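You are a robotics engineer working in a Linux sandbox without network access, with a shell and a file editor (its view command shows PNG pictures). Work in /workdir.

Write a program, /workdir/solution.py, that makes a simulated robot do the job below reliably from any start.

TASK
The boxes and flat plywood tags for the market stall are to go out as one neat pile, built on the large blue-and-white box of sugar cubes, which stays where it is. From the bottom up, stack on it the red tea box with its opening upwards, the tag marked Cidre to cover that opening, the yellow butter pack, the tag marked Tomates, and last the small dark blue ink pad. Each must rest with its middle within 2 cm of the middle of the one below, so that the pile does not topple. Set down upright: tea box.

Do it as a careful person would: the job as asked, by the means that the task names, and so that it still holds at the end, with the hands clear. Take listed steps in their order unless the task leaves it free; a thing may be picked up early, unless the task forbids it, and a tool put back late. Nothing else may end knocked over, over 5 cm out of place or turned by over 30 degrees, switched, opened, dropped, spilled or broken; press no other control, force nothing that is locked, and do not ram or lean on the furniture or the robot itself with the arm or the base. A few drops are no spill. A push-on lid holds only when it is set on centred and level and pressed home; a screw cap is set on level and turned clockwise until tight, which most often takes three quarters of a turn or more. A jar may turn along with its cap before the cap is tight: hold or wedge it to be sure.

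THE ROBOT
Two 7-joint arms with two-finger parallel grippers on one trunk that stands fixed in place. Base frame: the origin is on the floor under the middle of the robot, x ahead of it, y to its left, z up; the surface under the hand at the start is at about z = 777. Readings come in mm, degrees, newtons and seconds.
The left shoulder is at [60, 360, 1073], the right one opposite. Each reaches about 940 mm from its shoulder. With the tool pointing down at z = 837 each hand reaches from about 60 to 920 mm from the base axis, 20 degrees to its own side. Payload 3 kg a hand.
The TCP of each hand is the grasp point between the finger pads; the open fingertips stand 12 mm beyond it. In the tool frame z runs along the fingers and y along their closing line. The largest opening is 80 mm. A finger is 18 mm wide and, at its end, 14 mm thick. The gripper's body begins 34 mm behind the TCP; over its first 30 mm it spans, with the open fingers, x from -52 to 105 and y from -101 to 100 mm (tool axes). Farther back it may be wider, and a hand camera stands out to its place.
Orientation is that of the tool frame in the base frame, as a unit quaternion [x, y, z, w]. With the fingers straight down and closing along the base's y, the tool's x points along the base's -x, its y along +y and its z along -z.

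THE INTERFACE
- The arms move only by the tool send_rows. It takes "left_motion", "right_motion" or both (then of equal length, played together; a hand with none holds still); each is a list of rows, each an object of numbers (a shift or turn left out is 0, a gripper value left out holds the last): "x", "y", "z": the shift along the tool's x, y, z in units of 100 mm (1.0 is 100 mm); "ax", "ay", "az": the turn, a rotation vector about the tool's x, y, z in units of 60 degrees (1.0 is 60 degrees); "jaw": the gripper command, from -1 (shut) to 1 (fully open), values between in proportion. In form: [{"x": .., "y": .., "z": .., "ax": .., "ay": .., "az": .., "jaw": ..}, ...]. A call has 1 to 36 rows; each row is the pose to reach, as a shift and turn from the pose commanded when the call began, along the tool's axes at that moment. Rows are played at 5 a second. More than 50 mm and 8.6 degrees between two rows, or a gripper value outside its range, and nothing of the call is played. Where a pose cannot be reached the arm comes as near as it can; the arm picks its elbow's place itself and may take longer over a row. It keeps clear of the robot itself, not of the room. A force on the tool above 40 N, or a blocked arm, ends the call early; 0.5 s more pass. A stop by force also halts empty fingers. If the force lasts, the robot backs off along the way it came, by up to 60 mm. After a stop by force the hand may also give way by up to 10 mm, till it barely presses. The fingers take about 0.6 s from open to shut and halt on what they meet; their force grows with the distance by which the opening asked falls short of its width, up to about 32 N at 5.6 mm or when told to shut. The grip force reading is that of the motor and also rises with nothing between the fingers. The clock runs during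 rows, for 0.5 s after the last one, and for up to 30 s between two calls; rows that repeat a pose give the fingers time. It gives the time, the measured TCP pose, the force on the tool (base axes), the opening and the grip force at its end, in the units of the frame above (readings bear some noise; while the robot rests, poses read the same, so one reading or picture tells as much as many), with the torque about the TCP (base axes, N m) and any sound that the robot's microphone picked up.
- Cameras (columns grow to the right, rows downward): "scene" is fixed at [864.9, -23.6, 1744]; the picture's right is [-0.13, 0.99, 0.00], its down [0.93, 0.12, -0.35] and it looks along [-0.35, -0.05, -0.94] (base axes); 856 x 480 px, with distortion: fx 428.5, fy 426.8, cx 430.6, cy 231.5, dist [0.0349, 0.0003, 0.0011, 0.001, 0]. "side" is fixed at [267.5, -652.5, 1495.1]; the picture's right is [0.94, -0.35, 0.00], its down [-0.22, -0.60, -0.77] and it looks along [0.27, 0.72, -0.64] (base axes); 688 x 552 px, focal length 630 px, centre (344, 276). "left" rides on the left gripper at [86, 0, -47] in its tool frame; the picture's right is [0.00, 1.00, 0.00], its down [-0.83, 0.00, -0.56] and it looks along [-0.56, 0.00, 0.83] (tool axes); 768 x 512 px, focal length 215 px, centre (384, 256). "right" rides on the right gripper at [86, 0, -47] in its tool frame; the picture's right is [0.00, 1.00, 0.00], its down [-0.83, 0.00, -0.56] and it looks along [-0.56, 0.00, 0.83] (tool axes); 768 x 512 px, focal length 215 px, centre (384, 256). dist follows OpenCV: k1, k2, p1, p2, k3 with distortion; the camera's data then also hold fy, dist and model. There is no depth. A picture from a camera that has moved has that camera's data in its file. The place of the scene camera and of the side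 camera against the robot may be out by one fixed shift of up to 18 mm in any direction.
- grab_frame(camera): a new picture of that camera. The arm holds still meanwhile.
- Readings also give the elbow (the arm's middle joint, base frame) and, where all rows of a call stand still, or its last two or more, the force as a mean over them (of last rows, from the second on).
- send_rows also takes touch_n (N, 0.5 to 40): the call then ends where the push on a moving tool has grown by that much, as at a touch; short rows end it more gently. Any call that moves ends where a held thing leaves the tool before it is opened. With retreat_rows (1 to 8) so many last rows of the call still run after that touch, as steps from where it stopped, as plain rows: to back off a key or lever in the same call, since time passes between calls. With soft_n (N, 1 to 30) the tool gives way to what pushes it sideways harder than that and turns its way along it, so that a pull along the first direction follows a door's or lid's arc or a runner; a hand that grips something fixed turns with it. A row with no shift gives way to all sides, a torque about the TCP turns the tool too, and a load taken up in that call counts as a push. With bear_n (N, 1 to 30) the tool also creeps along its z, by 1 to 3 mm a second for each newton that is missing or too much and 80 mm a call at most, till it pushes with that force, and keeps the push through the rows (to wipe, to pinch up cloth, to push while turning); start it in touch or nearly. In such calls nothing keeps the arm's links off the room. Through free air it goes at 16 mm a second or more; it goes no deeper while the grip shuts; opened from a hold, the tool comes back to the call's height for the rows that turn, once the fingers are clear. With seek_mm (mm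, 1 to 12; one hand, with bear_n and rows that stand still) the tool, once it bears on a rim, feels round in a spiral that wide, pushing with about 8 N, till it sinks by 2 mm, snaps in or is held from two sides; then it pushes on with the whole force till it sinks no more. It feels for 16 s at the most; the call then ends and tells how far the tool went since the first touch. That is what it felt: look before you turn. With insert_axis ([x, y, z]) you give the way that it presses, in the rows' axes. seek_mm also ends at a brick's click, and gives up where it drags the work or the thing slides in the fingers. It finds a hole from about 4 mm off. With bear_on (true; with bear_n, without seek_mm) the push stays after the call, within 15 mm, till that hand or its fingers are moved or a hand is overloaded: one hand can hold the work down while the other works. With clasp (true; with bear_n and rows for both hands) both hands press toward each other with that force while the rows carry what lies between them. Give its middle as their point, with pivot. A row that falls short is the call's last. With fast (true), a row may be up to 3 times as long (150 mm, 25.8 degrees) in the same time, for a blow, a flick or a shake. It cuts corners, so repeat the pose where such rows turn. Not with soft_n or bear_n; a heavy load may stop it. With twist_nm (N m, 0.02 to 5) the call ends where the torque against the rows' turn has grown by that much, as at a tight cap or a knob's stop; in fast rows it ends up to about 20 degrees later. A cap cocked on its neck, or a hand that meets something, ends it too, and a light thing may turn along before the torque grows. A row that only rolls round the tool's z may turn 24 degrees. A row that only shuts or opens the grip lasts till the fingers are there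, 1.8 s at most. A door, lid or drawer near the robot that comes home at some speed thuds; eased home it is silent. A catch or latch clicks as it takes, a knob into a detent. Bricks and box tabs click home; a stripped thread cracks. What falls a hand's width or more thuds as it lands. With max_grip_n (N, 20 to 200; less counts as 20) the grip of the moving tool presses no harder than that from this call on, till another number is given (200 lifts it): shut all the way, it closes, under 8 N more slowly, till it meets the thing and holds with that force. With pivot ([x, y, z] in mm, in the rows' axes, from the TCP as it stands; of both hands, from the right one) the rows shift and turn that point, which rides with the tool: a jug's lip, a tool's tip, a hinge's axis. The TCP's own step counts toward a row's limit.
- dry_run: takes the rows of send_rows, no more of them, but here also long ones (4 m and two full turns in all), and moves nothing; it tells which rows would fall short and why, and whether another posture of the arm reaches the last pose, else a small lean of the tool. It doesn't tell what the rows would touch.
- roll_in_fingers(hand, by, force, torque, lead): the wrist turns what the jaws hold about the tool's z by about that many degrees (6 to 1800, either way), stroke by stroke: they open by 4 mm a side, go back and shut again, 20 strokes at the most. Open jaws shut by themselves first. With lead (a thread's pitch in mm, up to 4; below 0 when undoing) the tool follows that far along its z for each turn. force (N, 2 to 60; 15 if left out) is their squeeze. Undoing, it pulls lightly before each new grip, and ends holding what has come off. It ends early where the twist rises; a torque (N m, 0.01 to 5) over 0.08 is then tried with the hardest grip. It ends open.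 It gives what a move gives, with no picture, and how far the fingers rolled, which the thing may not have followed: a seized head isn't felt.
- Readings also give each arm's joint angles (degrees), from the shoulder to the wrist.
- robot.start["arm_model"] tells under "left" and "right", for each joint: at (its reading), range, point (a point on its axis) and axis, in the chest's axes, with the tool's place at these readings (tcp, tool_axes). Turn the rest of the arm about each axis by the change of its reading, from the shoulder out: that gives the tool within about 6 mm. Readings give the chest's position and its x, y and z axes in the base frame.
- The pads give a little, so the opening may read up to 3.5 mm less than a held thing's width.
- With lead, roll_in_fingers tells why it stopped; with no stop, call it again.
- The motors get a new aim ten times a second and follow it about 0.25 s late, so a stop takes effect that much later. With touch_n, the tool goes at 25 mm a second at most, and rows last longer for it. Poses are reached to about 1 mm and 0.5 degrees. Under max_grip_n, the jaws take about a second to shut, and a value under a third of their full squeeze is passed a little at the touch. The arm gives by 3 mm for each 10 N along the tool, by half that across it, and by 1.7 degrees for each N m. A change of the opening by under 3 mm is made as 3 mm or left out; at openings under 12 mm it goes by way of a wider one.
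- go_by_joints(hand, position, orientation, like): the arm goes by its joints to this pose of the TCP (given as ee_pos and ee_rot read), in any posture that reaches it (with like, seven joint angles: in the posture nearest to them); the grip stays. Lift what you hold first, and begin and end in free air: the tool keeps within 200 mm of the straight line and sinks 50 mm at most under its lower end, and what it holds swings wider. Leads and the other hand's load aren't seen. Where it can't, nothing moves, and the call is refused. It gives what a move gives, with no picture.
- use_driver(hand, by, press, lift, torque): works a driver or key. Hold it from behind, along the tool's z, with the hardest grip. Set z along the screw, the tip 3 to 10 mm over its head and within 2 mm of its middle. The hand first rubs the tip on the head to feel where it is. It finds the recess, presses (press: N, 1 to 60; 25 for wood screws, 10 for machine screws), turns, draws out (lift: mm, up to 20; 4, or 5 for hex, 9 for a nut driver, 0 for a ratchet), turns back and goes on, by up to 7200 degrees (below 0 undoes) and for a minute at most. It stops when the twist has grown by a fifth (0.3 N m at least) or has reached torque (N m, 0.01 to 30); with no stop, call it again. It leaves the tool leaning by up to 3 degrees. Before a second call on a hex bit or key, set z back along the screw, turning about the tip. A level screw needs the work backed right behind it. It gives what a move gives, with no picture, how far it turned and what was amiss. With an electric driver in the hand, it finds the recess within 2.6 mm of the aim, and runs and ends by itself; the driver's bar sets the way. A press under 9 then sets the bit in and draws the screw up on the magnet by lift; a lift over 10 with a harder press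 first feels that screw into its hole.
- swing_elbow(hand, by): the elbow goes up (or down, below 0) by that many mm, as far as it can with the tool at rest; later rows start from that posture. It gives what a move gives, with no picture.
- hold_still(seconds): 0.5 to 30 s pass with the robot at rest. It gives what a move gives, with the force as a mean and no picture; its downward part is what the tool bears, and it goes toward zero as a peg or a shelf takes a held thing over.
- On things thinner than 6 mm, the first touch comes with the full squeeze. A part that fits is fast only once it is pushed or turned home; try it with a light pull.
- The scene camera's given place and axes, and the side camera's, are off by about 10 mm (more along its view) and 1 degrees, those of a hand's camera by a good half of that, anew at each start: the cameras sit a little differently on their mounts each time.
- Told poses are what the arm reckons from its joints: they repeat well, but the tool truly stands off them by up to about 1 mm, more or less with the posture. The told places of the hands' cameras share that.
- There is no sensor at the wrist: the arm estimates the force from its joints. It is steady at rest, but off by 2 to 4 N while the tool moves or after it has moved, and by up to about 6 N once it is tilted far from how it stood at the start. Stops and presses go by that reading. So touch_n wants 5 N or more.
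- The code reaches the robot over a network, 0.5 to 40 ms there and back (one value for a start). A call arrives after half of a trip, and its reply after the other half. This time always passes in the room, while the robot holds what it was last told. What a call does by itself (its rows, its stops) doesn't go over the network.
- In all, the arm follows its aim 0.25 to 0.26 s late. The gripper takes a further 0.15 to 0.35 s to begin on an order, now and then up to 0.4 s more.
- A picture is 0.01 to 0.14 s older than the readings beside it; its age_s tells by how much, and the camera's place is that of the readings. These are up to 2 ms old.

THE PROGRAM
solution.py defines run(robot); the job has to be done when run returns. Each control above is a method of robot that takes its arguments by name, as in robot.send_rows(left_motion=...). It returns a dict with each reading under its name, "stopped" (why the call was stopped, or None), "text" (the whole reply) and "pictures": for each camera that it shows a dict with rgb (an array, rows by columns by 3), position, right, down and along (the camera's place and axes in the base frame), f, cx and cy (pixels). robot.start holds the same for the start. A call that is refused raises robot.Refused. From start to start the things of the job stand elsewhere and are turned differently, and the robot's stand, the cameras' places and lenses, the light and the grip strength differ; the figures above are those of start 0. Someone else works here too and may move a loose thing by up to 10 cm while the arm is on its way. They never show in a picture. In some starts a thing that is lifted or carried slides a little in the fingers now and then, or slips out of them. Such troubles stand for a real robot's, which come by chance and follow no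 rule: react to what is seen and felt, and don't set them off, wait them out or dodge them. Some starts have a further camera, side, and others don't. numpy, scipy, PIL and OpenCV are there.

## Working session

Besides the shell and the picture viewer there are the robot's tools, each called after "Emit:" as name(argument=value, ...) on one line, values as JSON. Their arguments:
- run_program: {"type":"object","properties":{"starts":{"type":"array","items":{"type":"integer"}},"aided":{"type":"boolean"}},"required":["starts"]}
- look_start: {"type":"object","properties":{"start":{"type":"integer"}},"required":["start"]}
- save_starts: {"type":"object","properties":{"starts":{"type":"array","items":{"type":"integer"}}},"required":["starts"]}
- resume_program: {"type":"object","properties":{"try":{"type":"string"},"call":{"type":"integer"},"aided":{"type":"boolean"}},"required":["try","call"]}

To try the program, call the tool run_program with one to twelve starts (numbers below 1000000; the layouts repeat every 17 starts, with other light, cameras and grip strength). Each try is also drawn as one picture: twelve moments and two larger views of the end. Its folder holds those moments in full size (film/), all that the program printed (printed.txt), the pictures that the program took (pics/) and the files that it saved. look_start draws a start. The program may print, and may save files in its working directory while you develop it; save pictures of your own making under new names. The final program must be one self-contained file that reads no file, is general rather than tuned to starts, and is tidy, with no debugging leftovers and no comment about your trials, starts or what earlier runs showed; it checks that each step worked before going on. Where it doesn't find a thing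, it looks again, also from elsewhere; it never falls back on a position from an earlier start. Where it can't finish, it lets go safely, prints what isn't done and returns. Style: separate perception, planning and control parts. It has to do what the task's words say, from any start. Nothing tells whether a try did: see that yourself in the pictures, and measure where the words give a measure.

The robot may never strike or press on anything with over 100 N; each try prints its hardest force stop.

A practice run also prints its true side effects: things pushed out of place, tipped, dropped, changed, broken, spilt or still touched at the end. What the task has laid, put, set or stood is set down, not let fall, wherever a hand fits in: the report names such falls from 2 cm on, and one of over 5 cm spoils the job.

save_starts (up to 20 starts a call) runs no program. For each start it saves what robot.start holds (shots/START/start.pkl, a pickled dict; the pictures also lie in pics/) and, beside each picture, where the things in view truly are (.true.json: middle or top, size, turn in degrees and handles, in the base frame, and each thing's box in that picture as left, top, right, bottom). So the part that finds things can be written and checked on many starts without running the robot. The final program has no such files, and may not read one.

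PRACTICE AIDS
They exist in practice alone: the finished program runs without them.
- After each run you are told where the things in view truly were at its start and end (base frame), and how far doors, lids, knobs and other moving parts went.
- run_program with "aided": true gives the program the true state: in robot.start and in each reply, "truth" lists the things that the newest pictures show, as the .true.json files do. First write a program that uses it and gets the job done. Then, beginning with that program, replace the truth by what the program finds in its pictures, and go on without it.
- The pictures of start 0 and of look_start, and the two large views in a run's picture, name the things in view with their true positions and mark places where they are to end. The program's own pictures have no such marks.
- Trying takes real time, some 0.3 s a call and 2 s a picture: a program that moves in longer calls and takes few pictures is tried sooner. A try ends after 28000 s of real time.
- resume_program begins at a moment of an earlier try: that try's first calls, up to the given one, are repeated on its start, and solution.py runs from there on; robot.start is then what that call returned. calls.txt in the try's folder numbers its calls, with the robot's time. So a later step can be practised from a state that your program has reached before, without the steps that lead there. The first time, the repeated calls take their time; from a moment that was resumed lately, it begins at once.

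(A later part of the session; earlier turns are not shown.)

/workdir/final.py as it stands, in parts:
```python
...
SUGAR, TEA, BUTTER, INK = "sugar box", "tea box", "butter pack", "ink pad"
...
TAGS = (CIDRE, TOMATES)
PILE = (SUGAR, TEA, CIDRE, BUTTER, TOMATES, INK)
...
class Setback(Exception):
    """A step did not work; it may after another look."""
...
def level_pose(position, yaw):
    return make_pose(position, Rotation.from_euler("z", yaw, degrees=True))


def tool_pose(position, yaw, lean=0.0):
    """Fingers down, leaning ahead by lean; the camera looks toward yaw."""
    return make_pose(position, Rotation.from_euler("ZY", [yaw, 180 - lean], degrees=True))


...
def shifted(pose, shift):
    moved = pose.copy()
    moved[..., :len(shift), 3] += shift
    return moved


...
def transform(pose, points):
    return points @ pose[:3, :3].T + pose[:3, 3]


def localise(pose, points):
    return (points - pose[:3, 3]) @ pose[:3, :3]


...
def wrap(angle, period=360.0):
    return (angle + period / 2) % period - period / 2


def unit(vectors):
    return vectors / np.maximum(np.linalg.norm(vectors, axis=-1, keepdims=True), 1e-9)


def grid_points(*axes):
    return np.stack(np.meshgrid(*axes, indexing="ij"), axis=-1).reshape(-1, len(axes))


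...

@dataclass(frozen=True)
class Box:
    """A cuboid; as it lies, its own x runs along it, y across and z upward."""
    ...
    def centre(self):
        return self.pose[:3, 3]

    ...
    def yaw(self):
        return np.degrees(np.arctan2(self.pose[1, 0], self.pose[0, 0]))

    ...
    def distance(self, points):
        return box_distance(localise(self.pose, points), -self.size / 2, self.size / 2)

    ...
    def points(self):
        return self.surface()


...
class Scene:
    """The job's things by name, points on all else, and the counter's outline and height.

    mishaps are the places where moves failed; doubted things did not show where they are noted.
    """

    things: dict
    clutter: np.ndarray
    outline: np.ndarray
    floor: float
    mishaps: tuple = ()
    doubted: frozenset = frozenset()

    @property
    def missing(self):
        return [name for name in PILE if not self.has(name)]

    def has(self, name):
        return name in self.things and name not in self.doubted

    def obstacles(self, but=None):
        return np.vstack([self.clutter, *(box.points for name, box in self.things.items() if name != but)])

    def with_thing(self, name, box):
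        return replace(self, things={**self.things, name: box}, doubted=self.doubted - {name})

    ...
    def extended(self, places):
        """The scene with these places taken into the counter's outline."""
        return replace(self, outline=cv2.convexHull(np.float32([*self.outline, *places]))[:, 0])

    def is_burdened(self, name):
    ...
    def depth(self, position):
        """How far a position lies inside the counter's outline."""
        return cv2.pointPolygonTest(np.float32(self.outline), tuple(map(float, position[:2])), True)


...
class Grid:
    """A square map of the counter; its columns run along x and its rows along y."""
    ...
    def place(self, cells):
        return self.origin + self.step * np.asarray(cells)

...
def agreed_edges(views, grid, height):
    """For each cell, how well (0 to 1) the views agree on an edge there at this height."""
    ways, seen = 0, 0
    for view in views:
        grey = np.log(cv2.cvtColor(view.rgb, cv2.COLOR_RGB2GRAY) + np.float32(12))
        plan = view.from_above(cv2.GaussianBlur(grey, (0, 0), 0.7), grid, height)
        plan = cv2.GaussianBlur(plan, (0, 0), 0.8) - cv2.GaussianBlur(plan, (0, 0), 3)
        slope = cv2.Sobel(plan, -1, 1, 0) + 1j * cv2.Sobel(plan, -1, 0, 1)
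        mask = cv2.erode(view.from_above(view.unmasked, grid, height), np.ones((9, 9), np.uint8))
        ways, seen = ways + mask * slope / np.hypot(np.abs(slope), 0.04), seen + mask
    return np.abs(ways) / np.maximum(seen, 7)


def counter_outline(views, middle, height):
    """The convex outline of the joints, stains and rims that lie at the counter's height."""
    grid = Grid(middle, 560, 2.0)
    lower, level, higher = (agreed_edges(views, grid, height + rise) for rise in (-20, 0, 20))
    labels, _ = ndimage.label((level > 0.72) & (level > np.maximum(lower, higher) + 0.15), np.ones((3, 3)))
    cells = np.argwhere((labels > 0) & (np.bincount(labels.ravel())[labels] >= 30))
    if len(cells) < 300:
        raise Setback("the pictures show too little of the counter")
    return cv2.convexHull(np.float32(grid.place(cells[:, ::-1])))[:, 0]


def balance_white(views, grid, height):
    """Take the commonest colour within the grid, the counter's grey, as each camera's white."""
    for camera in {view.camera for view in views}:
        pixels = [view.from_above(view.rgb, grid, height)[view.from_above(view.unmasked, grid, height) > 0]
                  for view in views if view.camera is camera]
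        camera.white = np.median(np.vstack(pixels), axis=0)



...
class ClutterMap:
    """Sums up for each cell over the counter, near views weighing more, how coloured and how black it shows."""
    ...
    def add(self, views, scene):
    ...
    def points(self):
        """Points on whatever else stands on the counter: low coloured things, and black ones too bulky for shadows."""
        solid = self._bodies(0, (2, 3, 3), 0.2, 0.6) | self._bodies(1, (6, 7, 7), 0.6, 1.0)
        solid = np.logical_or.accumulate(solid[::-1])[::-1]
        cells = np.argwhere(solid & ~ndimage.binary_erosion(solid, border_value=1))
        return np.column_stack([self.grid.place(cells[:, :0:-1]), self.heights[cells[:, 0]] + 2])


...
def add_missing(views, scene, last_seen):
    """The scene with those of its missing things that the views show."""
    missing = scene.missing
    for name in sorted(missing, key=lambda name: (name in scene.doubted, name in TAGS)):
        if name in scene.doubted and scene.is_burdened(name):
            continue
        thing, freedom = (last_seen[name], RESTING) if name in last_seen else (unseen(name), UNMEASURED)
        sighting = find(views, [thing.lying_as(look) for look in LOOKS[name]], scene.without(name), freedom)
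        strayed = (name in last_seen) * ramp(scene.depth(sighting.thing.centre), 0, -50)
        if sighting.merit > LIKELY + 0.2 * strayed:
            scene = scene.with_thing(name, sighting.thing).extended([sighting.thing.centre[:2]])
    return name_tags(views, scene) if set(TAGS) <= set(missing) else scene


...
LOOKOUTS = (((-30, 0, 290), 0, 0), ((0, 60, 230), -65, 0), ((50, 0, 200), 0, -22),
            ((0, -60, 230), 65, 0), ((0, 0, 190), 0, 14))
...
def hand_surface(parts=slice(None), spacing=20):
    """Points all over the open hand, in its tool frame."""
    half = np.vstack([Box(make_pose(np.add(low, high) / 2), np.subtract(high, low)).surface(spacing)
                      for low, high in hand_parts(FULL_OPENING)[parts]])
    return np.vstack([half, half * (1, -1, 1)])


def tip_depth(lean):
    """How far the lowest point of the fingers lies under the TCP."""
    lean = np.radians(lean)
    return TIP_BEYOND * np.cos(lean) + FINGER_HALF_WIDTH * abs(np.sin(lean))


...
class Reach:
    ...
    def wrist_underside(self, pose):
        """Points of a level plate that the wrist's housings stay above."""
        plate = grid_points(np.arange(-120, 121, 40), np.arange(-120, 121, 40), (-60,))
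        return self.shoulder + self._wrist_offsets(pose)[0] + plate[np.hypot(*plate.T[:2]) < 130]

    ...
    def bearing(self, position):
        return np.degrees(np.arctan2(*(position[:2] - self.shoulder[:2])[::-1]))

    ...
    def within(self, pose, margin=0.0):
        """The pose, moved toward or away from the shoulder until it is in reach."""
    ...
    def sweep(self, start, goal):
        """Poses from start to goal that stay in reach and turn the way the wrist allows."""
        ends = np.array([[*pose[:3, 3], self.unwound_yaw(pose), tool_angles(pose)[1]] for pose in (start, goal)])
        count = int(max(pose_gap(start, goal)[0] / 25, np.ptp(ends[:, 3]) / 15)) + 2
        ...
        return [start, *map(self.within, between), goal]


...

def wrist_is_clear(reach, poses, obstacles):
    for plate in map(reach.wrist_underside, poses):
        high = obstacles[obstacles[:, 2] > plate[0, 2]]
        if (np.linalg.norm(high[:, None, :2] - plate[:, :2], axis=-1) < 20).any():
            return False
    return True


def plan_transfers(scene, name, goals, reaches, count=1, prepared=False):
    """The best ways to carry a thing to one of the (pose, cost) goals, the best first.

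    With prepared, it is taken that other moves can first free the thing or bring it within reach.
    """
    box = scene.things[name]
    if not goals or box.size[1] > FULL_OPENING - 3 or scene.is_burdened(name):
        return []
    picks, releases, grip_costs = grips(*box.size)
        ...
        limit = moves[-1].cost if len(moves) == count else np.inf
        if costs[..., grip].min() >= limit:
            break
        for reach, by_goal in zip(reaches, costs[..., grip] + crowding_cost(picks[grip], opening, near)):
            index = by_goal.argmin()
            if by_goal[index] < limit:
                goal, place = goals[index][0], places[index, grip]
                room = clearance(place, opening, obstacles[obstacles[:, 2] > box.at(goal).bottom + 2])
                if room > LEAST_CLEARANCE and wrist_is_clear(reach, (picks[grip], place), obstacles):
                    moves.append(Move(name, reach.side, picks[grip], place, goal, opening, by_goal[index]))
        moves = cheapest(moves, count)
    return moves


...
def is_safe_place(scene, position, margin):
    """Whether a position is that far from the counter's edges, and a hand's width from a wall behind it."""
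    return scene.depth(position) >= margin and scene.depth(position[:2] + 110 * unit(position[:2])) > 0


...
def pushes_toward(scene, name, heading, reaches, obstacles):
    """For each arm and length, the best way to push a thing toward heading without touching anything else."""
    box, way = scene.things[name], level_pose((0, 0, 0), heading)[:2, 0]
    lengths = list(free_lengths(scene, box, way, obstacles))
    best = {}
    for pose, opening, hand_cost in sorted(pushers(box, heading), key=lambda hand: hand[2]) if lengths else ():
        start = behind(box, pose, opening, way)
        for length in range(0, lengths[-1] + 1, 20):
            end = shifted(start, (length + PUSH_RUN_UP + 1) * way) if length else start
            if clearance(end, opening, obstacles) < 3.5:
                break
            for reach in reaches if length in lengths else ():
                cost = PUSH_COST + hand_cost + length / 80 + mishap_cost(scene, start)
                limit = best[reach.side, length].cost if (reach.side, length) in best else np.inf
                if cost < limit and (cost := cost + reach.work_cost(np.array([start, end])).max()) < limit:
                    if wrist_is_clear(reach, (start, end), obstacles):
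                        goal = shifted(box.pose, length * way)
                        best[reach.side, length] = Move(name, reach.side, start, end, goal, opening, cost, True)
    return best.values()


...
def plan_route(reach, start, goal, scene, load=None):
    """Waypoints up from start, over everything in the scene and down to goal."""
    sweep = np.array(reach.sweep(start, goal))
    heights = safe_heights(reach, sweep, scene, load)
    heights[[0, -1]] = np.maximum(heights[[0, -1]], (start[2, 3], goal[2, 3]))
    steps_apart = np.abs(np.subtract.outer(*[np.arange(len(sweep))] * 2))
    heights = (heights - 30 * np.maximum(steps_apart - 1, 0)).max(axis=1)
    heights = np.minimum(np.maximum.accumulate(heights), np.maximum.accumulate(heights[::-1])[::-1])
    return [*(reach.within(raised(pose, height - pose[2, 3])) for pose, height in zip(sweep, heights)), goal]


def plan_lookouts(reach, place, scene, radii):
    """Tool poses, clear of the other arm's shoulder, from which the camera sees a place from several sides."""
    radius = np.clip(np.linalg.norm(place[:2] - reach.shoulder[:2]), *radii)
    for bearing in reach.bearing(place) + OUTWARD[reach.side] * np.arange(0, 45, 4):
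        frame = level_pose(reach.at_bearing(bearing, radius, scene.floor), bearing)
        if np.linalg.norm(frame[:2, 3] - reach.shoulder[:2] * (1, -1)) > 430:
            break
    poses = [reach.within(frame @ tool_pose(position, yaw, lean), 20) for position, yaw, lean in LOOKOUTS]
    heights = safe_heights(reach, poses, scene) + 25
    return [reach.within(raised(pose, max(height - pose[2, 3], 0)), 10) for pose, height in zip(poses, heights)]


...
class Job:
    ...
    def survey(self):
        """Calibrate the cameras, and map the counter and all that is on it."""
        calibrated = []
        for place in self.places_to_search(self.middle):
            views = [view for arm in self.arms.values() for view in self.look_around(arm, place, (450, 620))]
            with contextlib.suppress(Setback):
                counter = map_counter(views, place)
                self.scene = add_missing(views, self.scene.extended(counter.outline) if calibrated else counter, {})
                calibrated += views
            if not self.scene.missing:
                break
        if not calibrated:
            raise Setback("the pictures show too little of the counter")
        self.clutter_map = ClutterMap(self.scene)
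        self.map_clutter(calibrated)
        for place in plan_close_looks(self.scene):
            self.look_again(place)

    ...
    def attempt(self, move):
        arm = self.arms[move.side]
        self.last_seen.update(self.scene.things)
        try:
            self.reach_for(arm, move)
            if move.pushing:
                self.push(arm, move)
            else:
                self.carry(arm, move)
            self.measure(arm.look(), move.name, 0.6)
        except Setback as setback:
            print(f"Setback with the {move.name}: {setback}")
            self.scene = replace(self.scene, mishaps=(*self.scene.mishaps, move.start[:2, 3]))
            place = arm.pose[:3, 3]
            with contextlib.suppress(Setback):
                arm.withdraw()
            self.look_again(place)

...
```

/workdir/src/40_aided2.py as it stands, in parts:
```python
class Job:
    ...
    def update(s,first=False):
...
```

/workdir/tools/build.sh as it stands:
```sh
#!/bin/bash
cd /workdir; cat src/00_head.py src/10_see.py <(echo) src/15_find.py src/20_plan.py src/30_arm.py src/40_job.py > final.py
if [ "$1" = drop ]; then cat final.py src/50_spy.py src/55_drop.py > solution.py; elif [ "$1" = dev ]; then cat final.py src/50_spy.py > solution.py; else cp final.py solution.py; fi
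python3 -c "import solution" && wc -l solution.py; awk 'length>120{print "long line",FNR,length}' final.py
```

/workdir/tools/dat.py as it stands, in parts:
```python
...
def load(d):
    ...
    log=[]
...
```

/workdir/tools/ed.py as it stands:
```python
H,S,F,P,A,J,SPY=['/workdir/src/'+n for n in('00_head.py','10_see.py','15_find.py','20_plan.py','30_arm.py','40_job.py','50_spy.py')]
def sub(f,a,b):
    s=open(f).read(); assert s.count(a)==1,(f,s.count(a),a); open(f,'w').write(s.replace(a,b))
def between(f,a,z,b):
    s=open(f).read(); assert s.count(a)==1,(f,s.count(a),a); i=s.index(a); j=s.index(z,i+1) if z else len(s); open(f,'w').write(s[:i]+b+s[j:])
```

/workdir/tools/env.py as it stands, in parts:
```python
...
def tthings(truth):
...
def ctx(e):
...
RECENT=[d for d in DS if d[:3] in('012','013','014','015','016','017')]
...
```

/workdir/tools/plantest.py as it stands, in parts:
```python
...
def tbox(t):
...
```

View /workdir/viz/m.png

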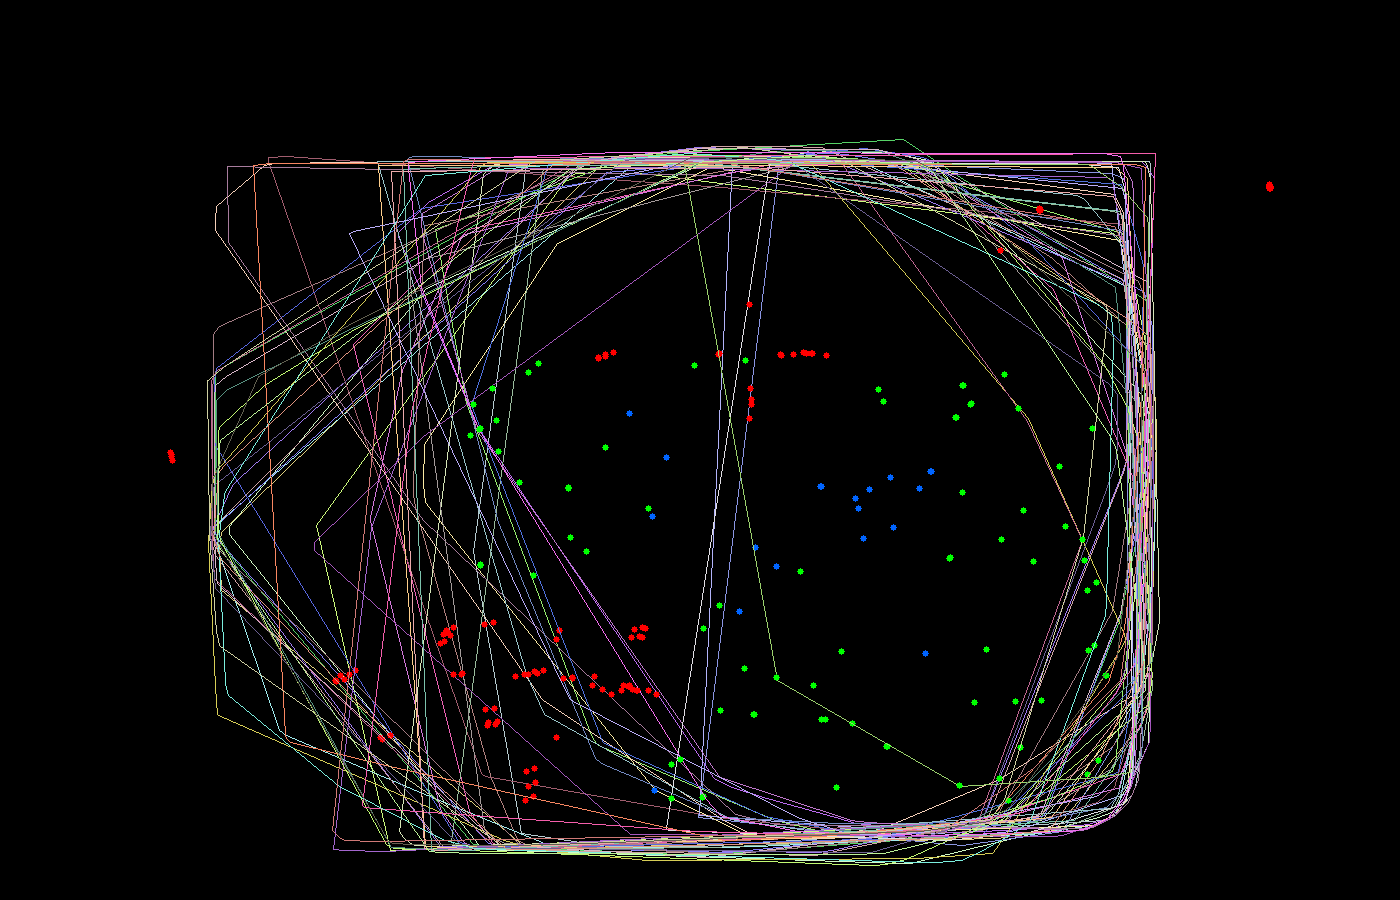

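```bash
cd /workdir && cp -r src src_bak5 && ls tools && grep -l "scenes.pkl" tools/* && cat tools/plantest.py | head -30 && cat tools/dat.py tools/showfail.py; python3 - <<'E'
import pickle
S=pickle.load(open('/workdir/data/scenes.pkl','rb')); print(sorted(S)); k=sorted(S)[0]; print(S[k][0].keys(), S[k][1].keys())
E
```

```text
belowtest.py
build.sh
caltest.py
centre.py
cluttest.py
cluttest2.py
cluttest3.py
dat.py
ed.py
env.py
ev.py
expbase.py
findtest.py
fittest.py
keep.sh
layouts.py
mc.py
mkcache.py
mkscenes.py
mont.py
plantest.py
showfail.py
stamp.py
sum.sh
summ.py
tagcache.py
tagtest.py
tracktest.py
tools/mc.py
tools/mkscenes.py
import sys,json,glob,pickle,time
exec(open('/workdir/final.py').read())
def tbox(t):
    c=np.array(t['centre']); c[2]=np.mean(t['foot_top_z']); return Box(level_pose(c,t['yaw']),np.array(t['size']))
def true_scene(s):
    d=pickle.load(open(f'shots/{s}/start.pkl','rb'))
    class R: start=d
    reaches=[Arm(R,k).reach for k in SIDES]
    A={}
    for f in sorted(glob.glob(f'shots/{s}/pics/*.true.json'),key=lambda f:-sum('tag' in t['name'] for t in json.load(open(f))['things'])):
        for t in json.load(open(f))['things']:
            if 'size' in t: A[(t['name'],tuple(t['centre']))]=t
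    things={}; cl=[]; tags=iter(TAGS)
    for t in A.values():
        n=next(tags) if 'tag' in t['name'] else t['name']
        if n in PILE: things[n]=tbox(t)
        elif any(k in n for k in('peg','stamp','ashtray')):
            b=tbox(t)
            if 'peg' in n: b=Box(b.pose,b.size+[0,16,0])
            cl.append(b)
    g=np.array([b.centre[:2]+40*np.array([np.cos(a),np.sin(a)]) for b in [*things.values(),*cl] for a in np.arange(0,6.3,.5)])
    return Scene(things,np.vstack([b.points for b in cl]),cv2.convexHull(np.float32(g))[:,0],things[SUGAR].bottom),reaches
def sim(scene,reaches,verbose=True):
    names=list(PILE[1:]); n=0; out=[]; worst=0
    while names and n<12:
        n+=1; t=time.time()
        m=next(plan_clearing(scene,names,reaches),None)
        if m:
            b=scene.things[m.name]; out.append(f"[{'push' if m.pushing else 'move'} {m.name} {(m.goal[:2,3]-b.centre[:2]).round()} c{m.cost:.1f} {time.time()-t:.0f}s]")
        else:
import pickle,glob,cv2,numpy as np,re
def dec(p):
    p=dict(p); p['rgb']=cv2.imdecode(p['rgb'],1); return p
def load(d):
    st=pickle.load(open(f'/workdir/data/{d}/start.pkl','rb'))
    st['pictures']={c:dec(p) for c,p in st['pictures'].items()}
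    log=[]
    for f in sorted(glob.glob(f'/workdir/data/{d}/log*.pkl'),key=lambda f:int(re.findall(r'log(\d+)',f)[0])):
        log+=pickle.load(open(f,'rb'))
    for e in log: e['pic']=dec(e['pic'])
    return st,log
def lab(e):
    im=e['pic']['rgb'][...,::-1].copy(); cv2.putText(im,f"{e['n']} {e['cam']} {e['note']}",(5,18),0,.6,(0,255,255),1); return im
import sys; args=sys.argv[1:]
exec(open('/workdir/tools/mc.py').read().split("if __name__")[0])
ims=[]
for f in args:
    s,name,T=pickle.load(open(f'/tmp/fail_{f}.pkl','rb')); sc,R=seen_scene(s); sc=replace(sc,things={k:Box(*v) for k,v in T.items()})
    im=np.full((400,400,3),255,np.uint8); c=sc.things[name].centre[:2]; p=lambda q:np.int32(200-(q[...,:2]-c)[...,::-1]*.8)
    for q in sc.clutter: cv2.circle(im,tuple(p(q)),1,(0,int(max(0,200-3*(q[2]-sc.floor))),255),-1)
    cv2.polylines(im,[p(sc.outline)],True,(0,200,0))
    for k,b in sc.things.items(): cv2.polylines(im,[p(b.corners[[0,2,6,4]])],True,(255,0,0) if k==name else (0,0,0)); cv2.putText(im,k[-7:],tuple(p(b.centre)),0,.35,(0,0,0))
    for r in R: cv2.circle(im,tuple(p(r.shoulder)),int(790*.8),(200,200,200))
    cv2.putText(im,f,(4,14),0,.5,(0,0,0)); im[:,0]=0; ims.append(im)
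cv2.imwrite('viz/a.png',np.hstack(ims))
[0, 1, 6, 16, 20, 21, 22, 23, 24, 25, 26, 27, 28, 29, 30, 37, 39, 46, 51, 52, 53, 54, 55, 56, 57, 59]
dict_keys(['things', 'outline', 'floor', 'clutter']) dict_keys(['stopped', 'text', 'time_s', 'left_ee_pos', 'left_ee_rot', 'left_wrist_force', 'left_ft_torque', 'left_grip_width', 'left_grip_force', 'left_joint angles', 'left_elbow', 'right_ee_pos', 'right_ee_rot', 'right_wrist_force', 'right_ft_torque', 'right_grip_width', 'right_grip_force', 'right_joint angles', 'right_elbow', 'chest position', 'chest axes', 'truth', 'arm_model', 'clutter', 'scene'])
```

```bash
cd /workdir && cat tools/mkscenes.py && cat > /tmp/e1.py <<'E'
exec(open('/workdir/tools/ed.py').read())
sub(S,'''    """For each cell, how well (0 to 1) the views agree on an edge there at this height."""''','''    """For each cell, the normal of an edge at this height, as a complex number of size 1 where all views agree."""''')
sub(S,"    return np.abs(ways) / np.maximum(seen, 7)","    return ways / np.maximum(seen, 7)")
between(S,"def counter_outline","def balance_white",'''def counter_outline(views, middle, height):
    """The rectangle round the joints, stains and rims at the counter's height, lined up with most of them."""
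    grid = Grid(middle, 560, 2.0)
    edges = [agreed_edges(views, grid, height + rise) for rise in (-20, 0, 20)]
    lower, level, higher = np.abs(edges)
    labels, _ = ndimage.label((level > 0.72) & (level > np.maximum(lower, higher) + 0.15), np.ones((3, 3)))
    long = (labels > 0) & (np.bincount(labels.ravel())[labels] >= 30)
    if long.sum() < 300:
        raise Setback("the pictures show too little of the counter")
    yaw = np.angle((edges[1][long] ** 4).sum(), deg=True) / 4
    return rectangle_round(grid.place(np.argwhere(long)[:, ::-1]), yaw)


''')
sub(H,'''@dataclass(frozen=True)
class Box:''','''def rectangle_round(places, yaw):
    """The corners of the smallest rectangle, turned by yaw, that holds the places."""
    axes = level_pose((0, 0, 0), yaw)[:2, :2]
    local = places @ axes
    return grid_points(*zip(local.min(axis=0), local.max(axis=0)))[[0, 2, 3, 1]] @ axes.T


@dataclass(frozen=True)
class Box:''')
E
python3 /tmp/e1.py; cat > /tmp/wall2.py <<'E'
exec(open('/workdir/tools/env.py').read())
import pickle,json,glob
im=np.zeros((900,1400,3),np.uint8)
f=lambda p:np.int32(np.c_[700-p[:,1],450-p[:,0]])
OUT={}
for d in RECENT:
    try:
        st=pickle.load(open(f'data/{d}/start.pkl','rb')); L=pickle.load(open(f'data/{d}/log0.pkl','rb'))
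    except Exception as e: continue
    T={}
    for e in L[:12]:
        for t in e['truth'] or []: T.setdefault(t['name'],t)
    for t in st['truth']: T[t['name']]=t
    ash=T.get('ashtray')
    E=[e for e in L if e['scene']['things']]
    if not ash or not E: continue
    V=[]
    for e in L[:10]: e['cams']=E[0]['cams']; e['pic']=dec(e['pic']); V.append(ctx(e)[0])
    sc=ctx(dict(E[0],pic=L[0]['pic']))[1]
    mid=np.mean([b.centre[:2] for b in sc.things.values()],0)
    O=counter_outline(V,mid,sc.floor); OUT[d]=O; F=level_pose((*ash['centre'][:2],0),ash['yaw'])
    o=localise(F,np.c_[O,np.zeros(len(O))])
    cv2.polylines(im,[f(o-[-200,300,0])],True,tuple(int(c) for c in np.random.randint(80,255,3)))
    for y in(-360,360): cv2.circle(im,tuple(f(localise(F,np.array([[60,y,0]]))-[-200,300,0])[0]),4,(255,255,255),-1)
    for n,t in T.items():
        if 'centre' in t: cv2.circle(im,tuple(f(localise(F,np.array([t['centre']]))-[-200,300,0])[0]),3,(255,100,0) if n==SUGAR else (0,255,0) if n in PILE or 'tag' in n else (0,0,255),-1)
    print(d[-3:],'%.1f'%wrap(np.degrees(np.arctan2(*(o[1]-o[0])[1::-1])),90),o[:,0].max().round(),end=' | ')
cv2.imwrite('viz/m.png',cv2.resize(im,None,fx=.7,fy=.7,interpolation=cv2.INTER_AREA)); pickle.dump(OUT,open('data/outlines.pkl','wb'))
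E
python3 /tmp/wall2.py
```

```text
s=open('/workdir/tools/cluttest2.py').read()
exec(open('/workdir/tools/env.py').read()); exec(s[s.index('def survey_of'):s.index('for d in DS')])
import pickle
out=pickle.load(open('data/scenes.pkl','rb')) if os.path.exists('data/scenes.pkl') else {}
for d in DS[1:]:
    n=int(d.split('start')[1])
    if n in out: continue
    st=pickle.load(open(f'data/{d}/start.pkl','rb'))
    if 'clutter' in st:
        e=[e for f in (0,1) if os.path.exists(f'data/{d}/log{f}.pkl') for e in pickle.load(open(f'data/{d}/log{f}.pkl','rb')) if 'survey' not in e['note']][0]
        S=dict(e['scene'],clutter=st['clutter'])
    else:
        V,sc,O=survey_of(d); S=dict(things={k:(b.pose,b.size,0) for k,b in sc.things.items()},outline=sc.outline,floor=sc.floor,clutter=find_clutter(V,sc))
    st.pop('pictures'); out[n]=(S,st)
pickle.dump(out,open('data/scenes.pkl','wb')); print(sorted((n%17,n) for n in out))
t24 0.0 109.0 | t52 0.6 82.0 | t53 0.3 98.0 | t54 0.2 100.0 | t55 -0.2 90.0 | t56 0.1 88.0 | t57 -0.1 93.0 | t59 -0.1 87.0 | t58 -0.0 86.0 | t60 0.1 91.0 | t61 -0.5 95.0 | t62 0.2 92.0 | t63 -1.0 99.0 | t64 0.0 89.0 | t65 0.4 103.0 | t66 0.3 90.0 | t67 -0.1 102.0 | t69 0.6 87.0 | t72 -0.7 92.0 | t67 0.5 108.0 | t69 0.5 91.0 | t75 0.6 100.0 | t76 -0.6 94.0 | t77 0.1 84.0 | t78 -0.7 97.0 | t79 0.3 110.0 | t80 -0.5 89.0 | t81 0.0 107.0 | t82 0.2 89.0 | t83 0.4 89.0 | t85 0.8 95.0 | t86 0.9 91.0 | t87 0.3 97.0 | t88 0.1 88.0 | t89 -0.7 90.0 | t90 0.5 92.0 | t92 0.4 104.0 | t93 0.3 101.0 | t94 0.4 89.0 | t95 -0.4 104.0 | t96 0.1 99.0 | t97 -0.7 93.0 | 100 0.5 86.0 | 101 0.2 93.0 | 102 0.3 97.0 | 103 0.6 95.0 | 104 0.2 91.0 | 105 0.4 97.0 | 107 0.5 105.0 | t97 -0.9 90.0 | t98 -0.4 91.0 | t99 -0.0 92.0 | 
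```

View /workdir/viz/m.png

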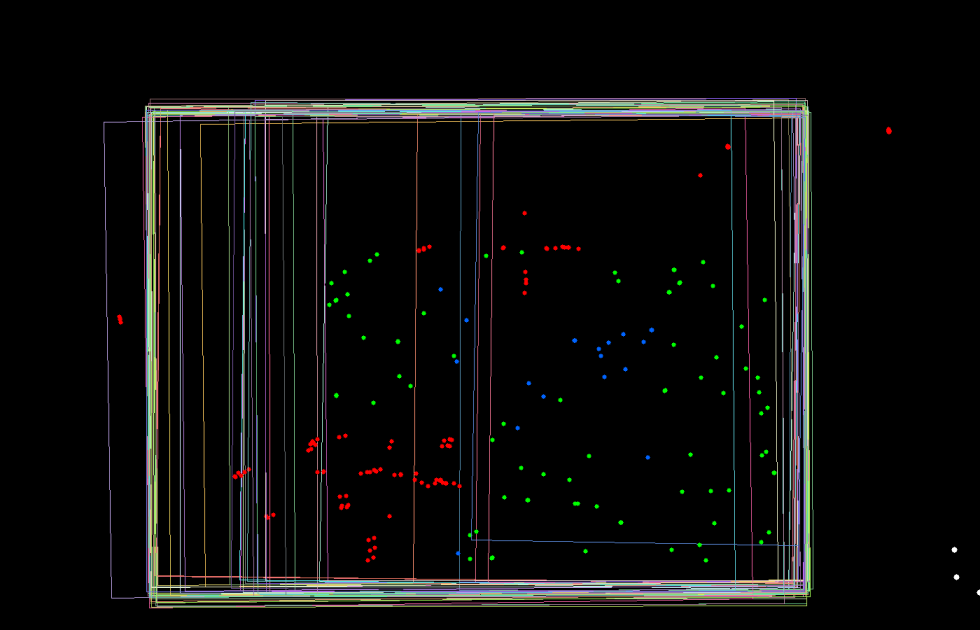

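```bash
cd /workdir && cat > /tmp/e2.py <<'E'
exec(open('/workdir/tools/ed.py').read())
between(H,"def rectangle_round","@dataclass(frozen=True)\nclass Box",'''def rectangle_round(places, yaw, strays=0.0):
    """The corners of the rectangle, turned by yaw, that holds the places but for a share of strays on each side."""
    axes = level_pose((0, 0, 0), yaw)[:2, :2]
    return grid_points(*np.quantile(places @ axes, (strays, 1 - strays), axis=0).T)[[0, 2, 3, 1]] @ axes.T


''')
sub(H,'''def grid_points(*axes):''','''def heading_of(vector):
    return np.degrees(np.arctan2(vector[1], vector[0]))


def grid_points(*axes):''')
sub(H,"        return np.degrees(np.arctan2(self.pose[1, 0], self.pose[0, 0]))","        return heading_of(self.pose[:, 0])")
sub(P,"        return np.degrees(np.arctan2(*(position[:2] - self.shoulder[:2])[::-1]))","        return heading_of(position[:2] - self.shoulder[:2])")
sub(H,'''    mishaps are the places where moves failed; doubted things did not show where they are noted.
''','''    walls holds the normal and offset of each plane beyond which a wall may stand, and mishaps
    the places where moves failed. Doubted things did not show where they are noted.
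''')
sub(H,'''    floor: float
''','''    floor: float
    walls: tuple = ()
''')
sub(H,'''        return replace(self, outline=cv2.convexHull(np.float32([*self.outline, *places]))[:, 0])
''','''        yaw = heading_of(self.outline[1] - self.outline[0])
        return replace(self, outline=rectangle_round(np.vstack([self.outline, places[:, :2]]), yaw))

    def walled(self, shoulders):
        """The scene with walls supposed wherever neither the counter, the things nor the robot show open space."""
        open_round = [*((corner, -45) for corner in self.outline), *((shoulder, 480) for shoulder in shoulders),
                      *((box.centre, 135) for box in self.things.values())]
        return replace(self, walls=tuple((normal, max(place[:2] @ normal + room for place, room in open_round))
                                         for normal in unit(self.outline - np.roll(self.outline, 1, axis=0))))

    def overstep(self, points, margin=0.0):
        """How far, along x and y, points reach into the walls or this margin before them."""
        return sum((normal * max((points[..., :2] @ normal).max() + margin - offset, 0)
                    for normal, offset in self.walls), np.zeros(2))
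''')
sub(S,"[:, ::-1]), yaw)","[:, ::-1]), yaw, strays=0.004)")
sub(F,'''            scene = scene.with_thing(name, sighting.thing).extended([sighting.thing.centre[:2]])
''','''            scene = scene if name in last_seen else scene.extended(sighting.thing.corners)
            scene = scene.with_thing(name, sighting.thing)
''')
sub(J,'''                calibrated += views
''','''                self.scene = self.scene.walled([reach.shoulder for reach in self.reaches])
                calibrated += views
''')
sub(P,'''def tip_depth(lean):''','''HAND_CORNERS = hand_surface(spacing=300)


def off_walls(scene, pose, margin=0.0):
    """A tool pose, drawn back until the whole hand keeps this margin from the walls."""
    return shifted(pose, -scene.overstep(transform(pose, HAND_CORNERS), margin))


def tip_depth(lean):''')
between(P,"def wrist_is_clear","def plan_transfers",'''def arm_is_clear(scene, reach, poses, obstacles):
    """Whether at these tool poses the hand stays off the walls, and the wrist off the obstacles."""
    for pose in poses:
        plate = reach.wrist_underside(pose)
        high = obstacles[obstacles[:, 2] > plate[0, 2]]
        if (scene.overstep(transform(pose, HAND_CORNERS)).any()
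                or (np.linalg.norm(high[:, None, :2] - plate[:, :2], axis=-1) < 20).any()):
            return False
    return True


''')
sub(P,"wrist_is_clear(reach, (picks[grip], place), obstacles)","arm_is_clear(scene, reach, (picks[grip], place), obstacles)")
sub(P,"wrist_is_clear(reach, (start, end), obstacles)","arm_is_clear(scene, reach, (start, end), obstacles)")
sub(P,'''and a hand's width from a wall behind it."""
    return scene.depth(position) >= margin and scene.depth(position[:2] + 110 * unit(position[:2])) > 0''','''and leaves the hand room from the walls."""
    return scene.depth(position) >= margin and not scene.overstep(position, 115).any()''')
sub(P,"    sweep = np.array(reach.sweep(start, goal))\n","    sweep = np.array([start, *(off_walls(scene, pose) for pose in reach.sweep(start, goal)[1:-1]), goal])\n")
sub(P,'''    poses = [reach.within(frame @ tool_pose(position, yaw, lean), 20) for position, yaw, lean in LOOKOUTS]''','''    poses = [reach.within(off_walls(scene, frame @ tool_pose(*lookout), 40), 20) for lookout in LOOKOUTS]''')
E
python3 /tmp/e2.py && tools/build.sh && cat > tools/mkscenes.py <<'E'
exec(open('/workdir/tools/env.py').read())
import pickle
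out={}; ims=[]
for d in [d for d in RECENT if d[:3] in('014','015','016')]:
    n=int(d.split('start')[1])
    if n in out: continue
    try: st=pickle.load(open(f'data/{d}/start.pkl','rb'))
    except Exception: continue
    L=[e for f in (0,1) if os.path.exists(f'data/{d}/log{f}.pkl') for e in pickle.load(open(f'data/{d}/log{f}.pkl','rb'))]
    k=[i for i,e in enumerate(L) if 'reach_for' in e['note']][0]; V=[]
    for e in L[:k+1]: e['cams']=L[k]['cams']; e['pic']=dec(e['pic']); v,sc=ctx(e); V.append(v)
    mid=np.mean([b.centre[:2] for b in sc.things.values()],0)
    sc=replace(sc,outline=counter_outline(V[:10],mid,sc.floor)).extended(np.vstack([b.corners for b in sc.things.values()]))
    cm=ClutterMap(sc); cm.add(V[:-1],sc); sc=replace(sc,clutter=cm.points())
    T={}
    for e in L[:k]+[st]:
        for t in e['truth']:
            if 'size' in t and any(q in t['name'] for q in('peg','stamp','ashtray')): T[(t['name'],)+tuple(np.round(np.array(t['centre'])/15))]=tbox(t)
    far=np.min([b.distance(sc.clutter) for b in T.values()],0)>22; near=np.min([np.linalg.norm(sc.clutter[:,:2]-b.centre[:2],axis=1) for b in sc.things.values()],0)
    ash=[b for q,b in T.items() if q[0]=='ashtray']; o=localise(ash[0].pose,np.c_[sc.outline,np.zeros(4)]) if ash else np.zeros((1,3))
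    print(n,n%17,o.min(0)[:2].round(),o.max(0)[:2].round(),'clutter',len(sc.clutter),'false',far.sum(),'nearest',near[far].min(initial=999).round(),'missed',[q[0] for q,b in T.items() if b.distance(sc.clutter).min()>3],flush=True)
    st.pop('pictures'); out[n]=(dict(L[k]['scene'],outline=sc.outline,clutter=sc.clutter),st)
pickle.dump(out,open('data/scenes.pkl','wb')); print(sorted({n%17 for n in out}))
E
cp data/scenes.pkl data/scenes_old.pkl; python3 tools/mkscenes.py
```

```text
1886 solution.py
67 16 [-600. -130.] [104. 774.] clutter 5503 false 436 nearest 53.0 missed []Traceback (most recent call last):
  File "/workdir/tools/mkscenes.py", line 10, in <module>
    k=[i for i,e in enumerate(L) if 'reach_for' in e['note']][0]; V=[]
      ~~~~~~~~~~~~~~~~~~~~~~~~~~~~~~~~~~~~~~~~~~~~~~~~~~~~~~~^^^
IndexError: list index out of range
```

```bash
cd /workdir && sed -i 's/for f in (0,1) if/for f in (0,1,2,3) if/' tools/mkscenes.py && python3 tools/mkscenes.py; grep -n 'FIND\|COUNTER\|^PLAN' runs/014_start69/printed.txt | cut -c1-170 | head -20
```

```text
67 16 [-600. -130.] [104. 774.] clutter 5503 false 436 nearest 53.0 missed []
69 1 [-601. -151.] [ 87. 739.] clutter 5124 false 865 nearest 175.0 missed []
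75 7 [-604. -149.] [ 90. 781.] clutter 6646 false 1774 nearest 112.0 missed []
76 8 [-597. -143.] [ 90. 625.] clutter 6030 false 1019 nearest 131.0 missed []
77 9 [-596. -142.] [ 80. 526.] clutter 4737 false 407 nearest 316.0 missed []
78 10 [-574. -141.] [ 93. 730.] clutter 4700 false 304 nearest 74.0 missed []
79 11 [-575. -137.] [ 93. 616.] clutter 5302 false 675 nearest 52.0 missed []
80 12 [-581. -142.] [ 89. 564.] clutter 4752 false 349 nearest 303.0 missed []
81 13 [-573. -138.] [ 87. 591.] clutter 5527 false 1447 nearest 41.0 missed []
82 14 [-591. -148.] [ 86. 591.] clutter 5205 false 472 nearest 139.0 missed []
83 15 [-595. -143.] [ 87. 602.] clutter 4119 false 363 nearest 424.0 missed ['clothes peg', 'clothes peg']
85 0 [-614.  -66.] [ 92. 791.] clutter 5157 false 368 nearest 101.0 missed []
86 1 [-606. -141.] [ 89. 847.] clutter 7769 false 3549 nearest 74.0 missed []
87 2 [-595. -151.] [ 87. 742.] clutter 4743 false 500 nearest 99.0 missed []
88 3 [-607. -143.] [ 86. 770.] clutter 4441 false 289 nearest 229.0 missed []
89 4 [-587. -145.] [ 90. 567.] clutter 4394 false 391 nearest 339.0 missed []
90 5 [-590. -115.] [ 90. 788.] clutter 5042 false 922 nearest 377.0 missed []
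91 6 [-590. -146.] [ 86. 781.] clutter 5269 false 936 nearest 127.0 missed []
92 7 [-600. -150.] [100. 785.] clutter 6563 false 1749 nearest 135.0 missed []
93 8 [-598. -137.] [ 97. 764.] clutter 5450 false 685 nearest 83.0 missed []
94 9 [-592. -141.] [ 87. 586.] clutter 4661 false 432 nearest 334.0 missed []
95 10 [-585. -140.] [ 92. 626.] clutter 3889 false 236 nearest 75.0 missed ['clothes peg']
96 11 [-583. -147.] [ 93. 645.] clutter 4748 false 431 nearest 291.0 missed []
97 12 [-585. -142.] [ 92. 628.] clutter 4592 false 267 nearest 302.0 missed []
100 15 [-598. -140.] [ 85. 614.] clutter 4472 false 362 nearest 416.0 missed ['clothes peg']
101 16 [-598. -116.] [ 91. 786.] clutter 5271 false 387 nearest 76.0 missed []
102 0 [-607. -111.] [ 88. 775.] clutter 4783 false 218 nearest 101.0 missed []
103 1 [-602. -143.] [ 91. 708.] clutter 4527 false 251 nearest 265.0 missed []
104 2 [-596. -146.] [ 88. 759.] clutter 4902 false 522 nearest 90.0 missed []
105 3 [-605. -119.] [ 82. 781.] clutter 4836 false 399 nearest 94.0 missed []
107 5 [-587. -116.] [ 93. 786.] clutter 4827 false 479 nearest 375.0 missed []
98 13 [-593. -147.] [ 89. 643.] clutter 5882 false 1763 nearest 40.0 missed []
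99 14 [-593. -138.] [ 89. 784.] clutter 4955 false 405 nearest 139.0 missed []
[0, 1, 2, 3, 4, 5, 6, 7, 8, 9, 10, 11, 12, 13, 14, 15, 16]
13:  COUNTER 10 views 771.0 [771.0] 4.0s
14:  FIND #32 sugar box 10 views sup 0.58 ov 0.45 merit 0.89 at [334. 492. 798.] yaw 83 tilt 0 err [ 0.7 -0.1 -0.4] 0.6 ttilt 0 [167. 107.  53.] 1.8s
15:  FIND #32 tea box 10 views sup 0.80 ov 0.70 merit 1.29 at [772. 577. 809.] yaw -2 tilt 0 err [ 2.9  5.1 -1. ] 2.9 ttilt 0 [140.  64.  76.] 1.8s
16:  FIND #32 butter pack 10 views sup 0.87 ov 0.75 merit 1.39 at [755. 364. 790.] yaw 175 tilt 0 err [ 0.7 -0.5 -0.6] 0.4 ttilt 0 [98. 60. 39.] 0.3s
17:  FIND #32 ink pad 10 views sup 0.97 ov 0.93 merit 1.62 at [390. 100. 778.] yaw -5 tilt 0 err [-0.2  0.3 -0.2] 0.3 ttilt 0 [89. 59. 14.] 0.3s
18:  FIND #32 tag Cidre 10 views sup 1.00 ov 0.76 merit 1.53 at [574. 648. 772.] yaw 175 tilt 0 err [-0.4  0.9 -0.1] 0.3 ttilt 0 [97. 67.  3.] 0.3s
19:  FIND #32 tag Cidre 10 views sup 0.95 ov 0.64 merit 1.40 at [369. 183. 772.] yaw 175 tilt 0 err [-0.4 -0.1 -0. ] 0.3 ttilt 0 [99. 69.  3.] 0.8s
34:  COUNTER 10 views 770.4 [771.0] 4.2s
35:  FIND #64 sugar box 10 views sup 0.55 ov 0.39 merit 0.83 at [333. 493. 797.] yaw 82 tilt 0 err [ 0.3 -1.1 -0.6] 0.5 ttilt 0 [167. 109.  53.] 1.6s
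48:  COUNTER 10 views 771.5 [771.0] 3.7s
49:  FIND #96 sugar box 10 views sup 0.54 ov 0.31 merit 0.76 at [525. 901. 810.] yaw -178 tilt 11 err [-430.7  132.    12.1] -79.6 ttilt 0 BIGERR [170. 112.  54.] 1.5s
62:  COUNTER 10 views 770.9 [771.0] 4.0s
63:  FIND #128 sugar box 10 views sup 0.61 ov 0.46 merit 0.93 at [332. 493. 797.] yaw 83 tilt 0 err [ 0.3 -2.1 -0.9] 1.1 ttilt 0 [168. 105.  52.] 1.7s
107:PLAN #206 ink pad PUSH right cost 4.4 grip [-0. 43. 12.] [86. 12.] [86. 12.] by [ -2. -20.   0.] 24 6.6s
118:PLAN #217 tea box STACK left cost 8.4 grip [-22.  -0.  17.] [-4. 16.] [-96.  16.] by [-436.  -79.   52.] 78 1.3s
141:  FIND #248 tea box 5 views sup 0.84 ov 0.70 merit 1.33 at [770. 573. 809.] yaw 175 tilt 0 err [-1.2  0.1 -1. ] 0.5 ttilt 0 [140.  64.  76.] 0.5s
146:PLAN #249 tea box STACK left cost 9.6 grip [34. -0. 16.] [-5.  8.] [-96.   8.] by [-437.  -80.   52.] 78 1.5s
178:PLAN #279 tag Cidre STACK left cost 3.3 grip [16.  0. 11.] [-5.  0.] [-96.   0.] by [-36. 311. 130.] 80 0.2s
215:PLAN #314 butter pack STACK left cost 1.9 grip [0. 0. 0.] [-3. 16.] [-96.  16.] by [-420.  127.  134.] 74 0.2s
235:PLAN #332 tag Tomates STACK left cost 1.5 grip [-8.  0. 12.] [-4.  0.] [84.  0.] by [-238. -154.  174.] 80 0.1s
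```

```bash
cd /workdir && cat > tools/survtest.py <<'E'
exec(open('/workdir/tools/env.py').read())
import pickle
_find=find; M=[]
def find(*a):
    r=_find(*a); M.append(r); return r
seen=set()
for d in [d for d in RECENT if d[:3] in('014','015','016','018','019')]:
    n=int(d.split('start')[1].split('_')[0])
    if n in seen or (sys.argv[1:] and str(n) not in sys.argv[1:]): continue
    seen.add(n)
    L=pickle.load(open(f'data/{d}/log0.pkl','rb')); V=[]; T={}
    for e in L[:10]: e['cams']=L[10]['cams']; e['pic']=dec(e['pic']); V.append(ctx(e)[0]); T.update({k:v for k,v in tthings(e['truth']).items() if k in PILE})
    fl=L[10]['scene']['floor']; mid=np.mean([b.centre[:2] for b in T.values()],0); M.clear()
    sc=add_missing(V,Scene({},np.empty((0,3)),counter_outline(V,mid,fl),fl),{})
    print(n,n%17,' '.join('%.2f'%m.merit for m in M),'err',[round(min(np.linalg.norm(sc.things[k].centre-T[q].centre) for q in (TAGS if k in TAGS else [k]))) for k in PILE if sc.has(k)],sc.missing or '',flush=True)
E
python3 tools/survtest.py
```

```text
67 16 1.44 1.47 1.54 1.52 1.48 1.47 err [5, 5, 3, 4, 3, 3] 
69 1 1.13 1.29 1.39 1.62 1.50 1.40 err [3, 6, 0, 1, 1, 0] 
75 7 1.34 1.28 1.51 1.57 1.49 1.46 err [2, 2, 2, 2, 2, 0] 
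76 8 1.42 1.32 1.51 1.58 1.43 1.42 err [3, 3, 2, 3, 3, 3] 
77 9 1.31 1.32 1.47 1.56 1.49 1.47 err [1, 1, 2, 1, 2, 1] 
78 10 1.43 1.26 1.48 1.53 1.36 1.28 err [1, 3, 2, 1, 2, 1] 
79 11 1.40 1.34 1.40 1.54 1.43 1.47 err [2, 4, 1, 1, 2, 1] 
80 12 1.32 1.37 1.49 1.42 1.40 1.31 err [1, 2, 2, 2, 3, 2] 
81 13 1.41 1.53 1.47 1.53 1.44 1.40 err [4, 2, 2, 1, 2, 1] 
82 14 1.28 1.23 1.46 1.44 1.45 1.53 err [1, 3, 2, 2, 2, 2] 
83 15 1.30 1.40 1.42 1.47 1.44 1.27 err [1, 1, 2, 1, 1, 1] 
85 0 1.37 1.26 1.47 1.64 1.45 1.39 err [3, 4, 2, 2, 3, 1] 
86 1 1.13 1.30 1.43 1.59 1.40 1.34 err [5, 3, 2, 3, 3, 2] 
87 2 1.35 1.35 1.36 1.54 1.42 1.34 err [2, 1, 1, 2, 2, 2] 
88 3 1.29 1.36 1.46 1.47 1.49 1.46 err [1, 1, 3, 1, 2, 1] 
89 4 1.40 0.34 1.43 1.44 1.39 1.40 err [1, 2, 1, 2, 1] ['tea box']
90 5 1.23 1.33 1.54 1.59 1.44 1.35 err [3, 2, 2, 1, 3, 1] 
91 6 1.46 1.34 1.49 1.57 1.51 1.46 err [1, 1, 2, 1, 2, 2] 
92 7 1.36 1.34 1.49 1.57 1.44 1.42 err [2, 2, 2, 3, 1, 1] 
93 8 1.39 1.29 1.50 1.58 1.44 1.42 err [2, 2, 2, 3, 3, 1] 
94 9 1.30 1.28 1.49 1.57 1.44 1.41 err [2, 4, 3, 2, 3, 1] 
95 10 1.33 1.36 1.48 1.57 1.40 1.43 err [1, 1, 1, 1, 0, 1] 
96 11 1.35 1.36 1.45 1.56 1.47 1.50 err [1, 1, 2, 1, 1, 0] 
97 12 1.38 1.44 1.46 1.51 1.40 1.30 err [1, 2, 1, 1, 2, 1] 
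100 15 1.32 1.33 1.42 1.39 1.43 1.46 err [2, 4, 2, 2, 2, 0] 
101 16 1.38 1.36 1.51 1.50 1.49 1.52 err [3, 2, 2, 2, 2, 2] 
102 0 1.35 1.30 1.49 1.58 1.50 1.41 err [2, 2, 2, 4, 2, 2] 
103 1 1.20 1.36 1.43 1.57 1.39 1.35 err [2, 3, 1, 2, 1, 0] 
104 2 1.34 1.30 1.54 1.56 1.51 1.45 err [1, 1, 2, 1, 2, 1] 
105 3 1.28 1.38 1.48 1.45 1.50 0.65 err [3, 3, 3, 4, 3] ['tag Cidre']
107 5 1.24 1.16 1.56 1.58 1.41 1.46 err [1, 2, 1, 2, 2, 1] 
98 13 1.36 1.48 1.46 1.56 1.34 1.47 err [2, 1, 2, 1, 1, 2] 
99 14 1.27 1.34 1.50 1.50 1.45 1.51 err [1, 2, 2, 2, 1, 0] 
```

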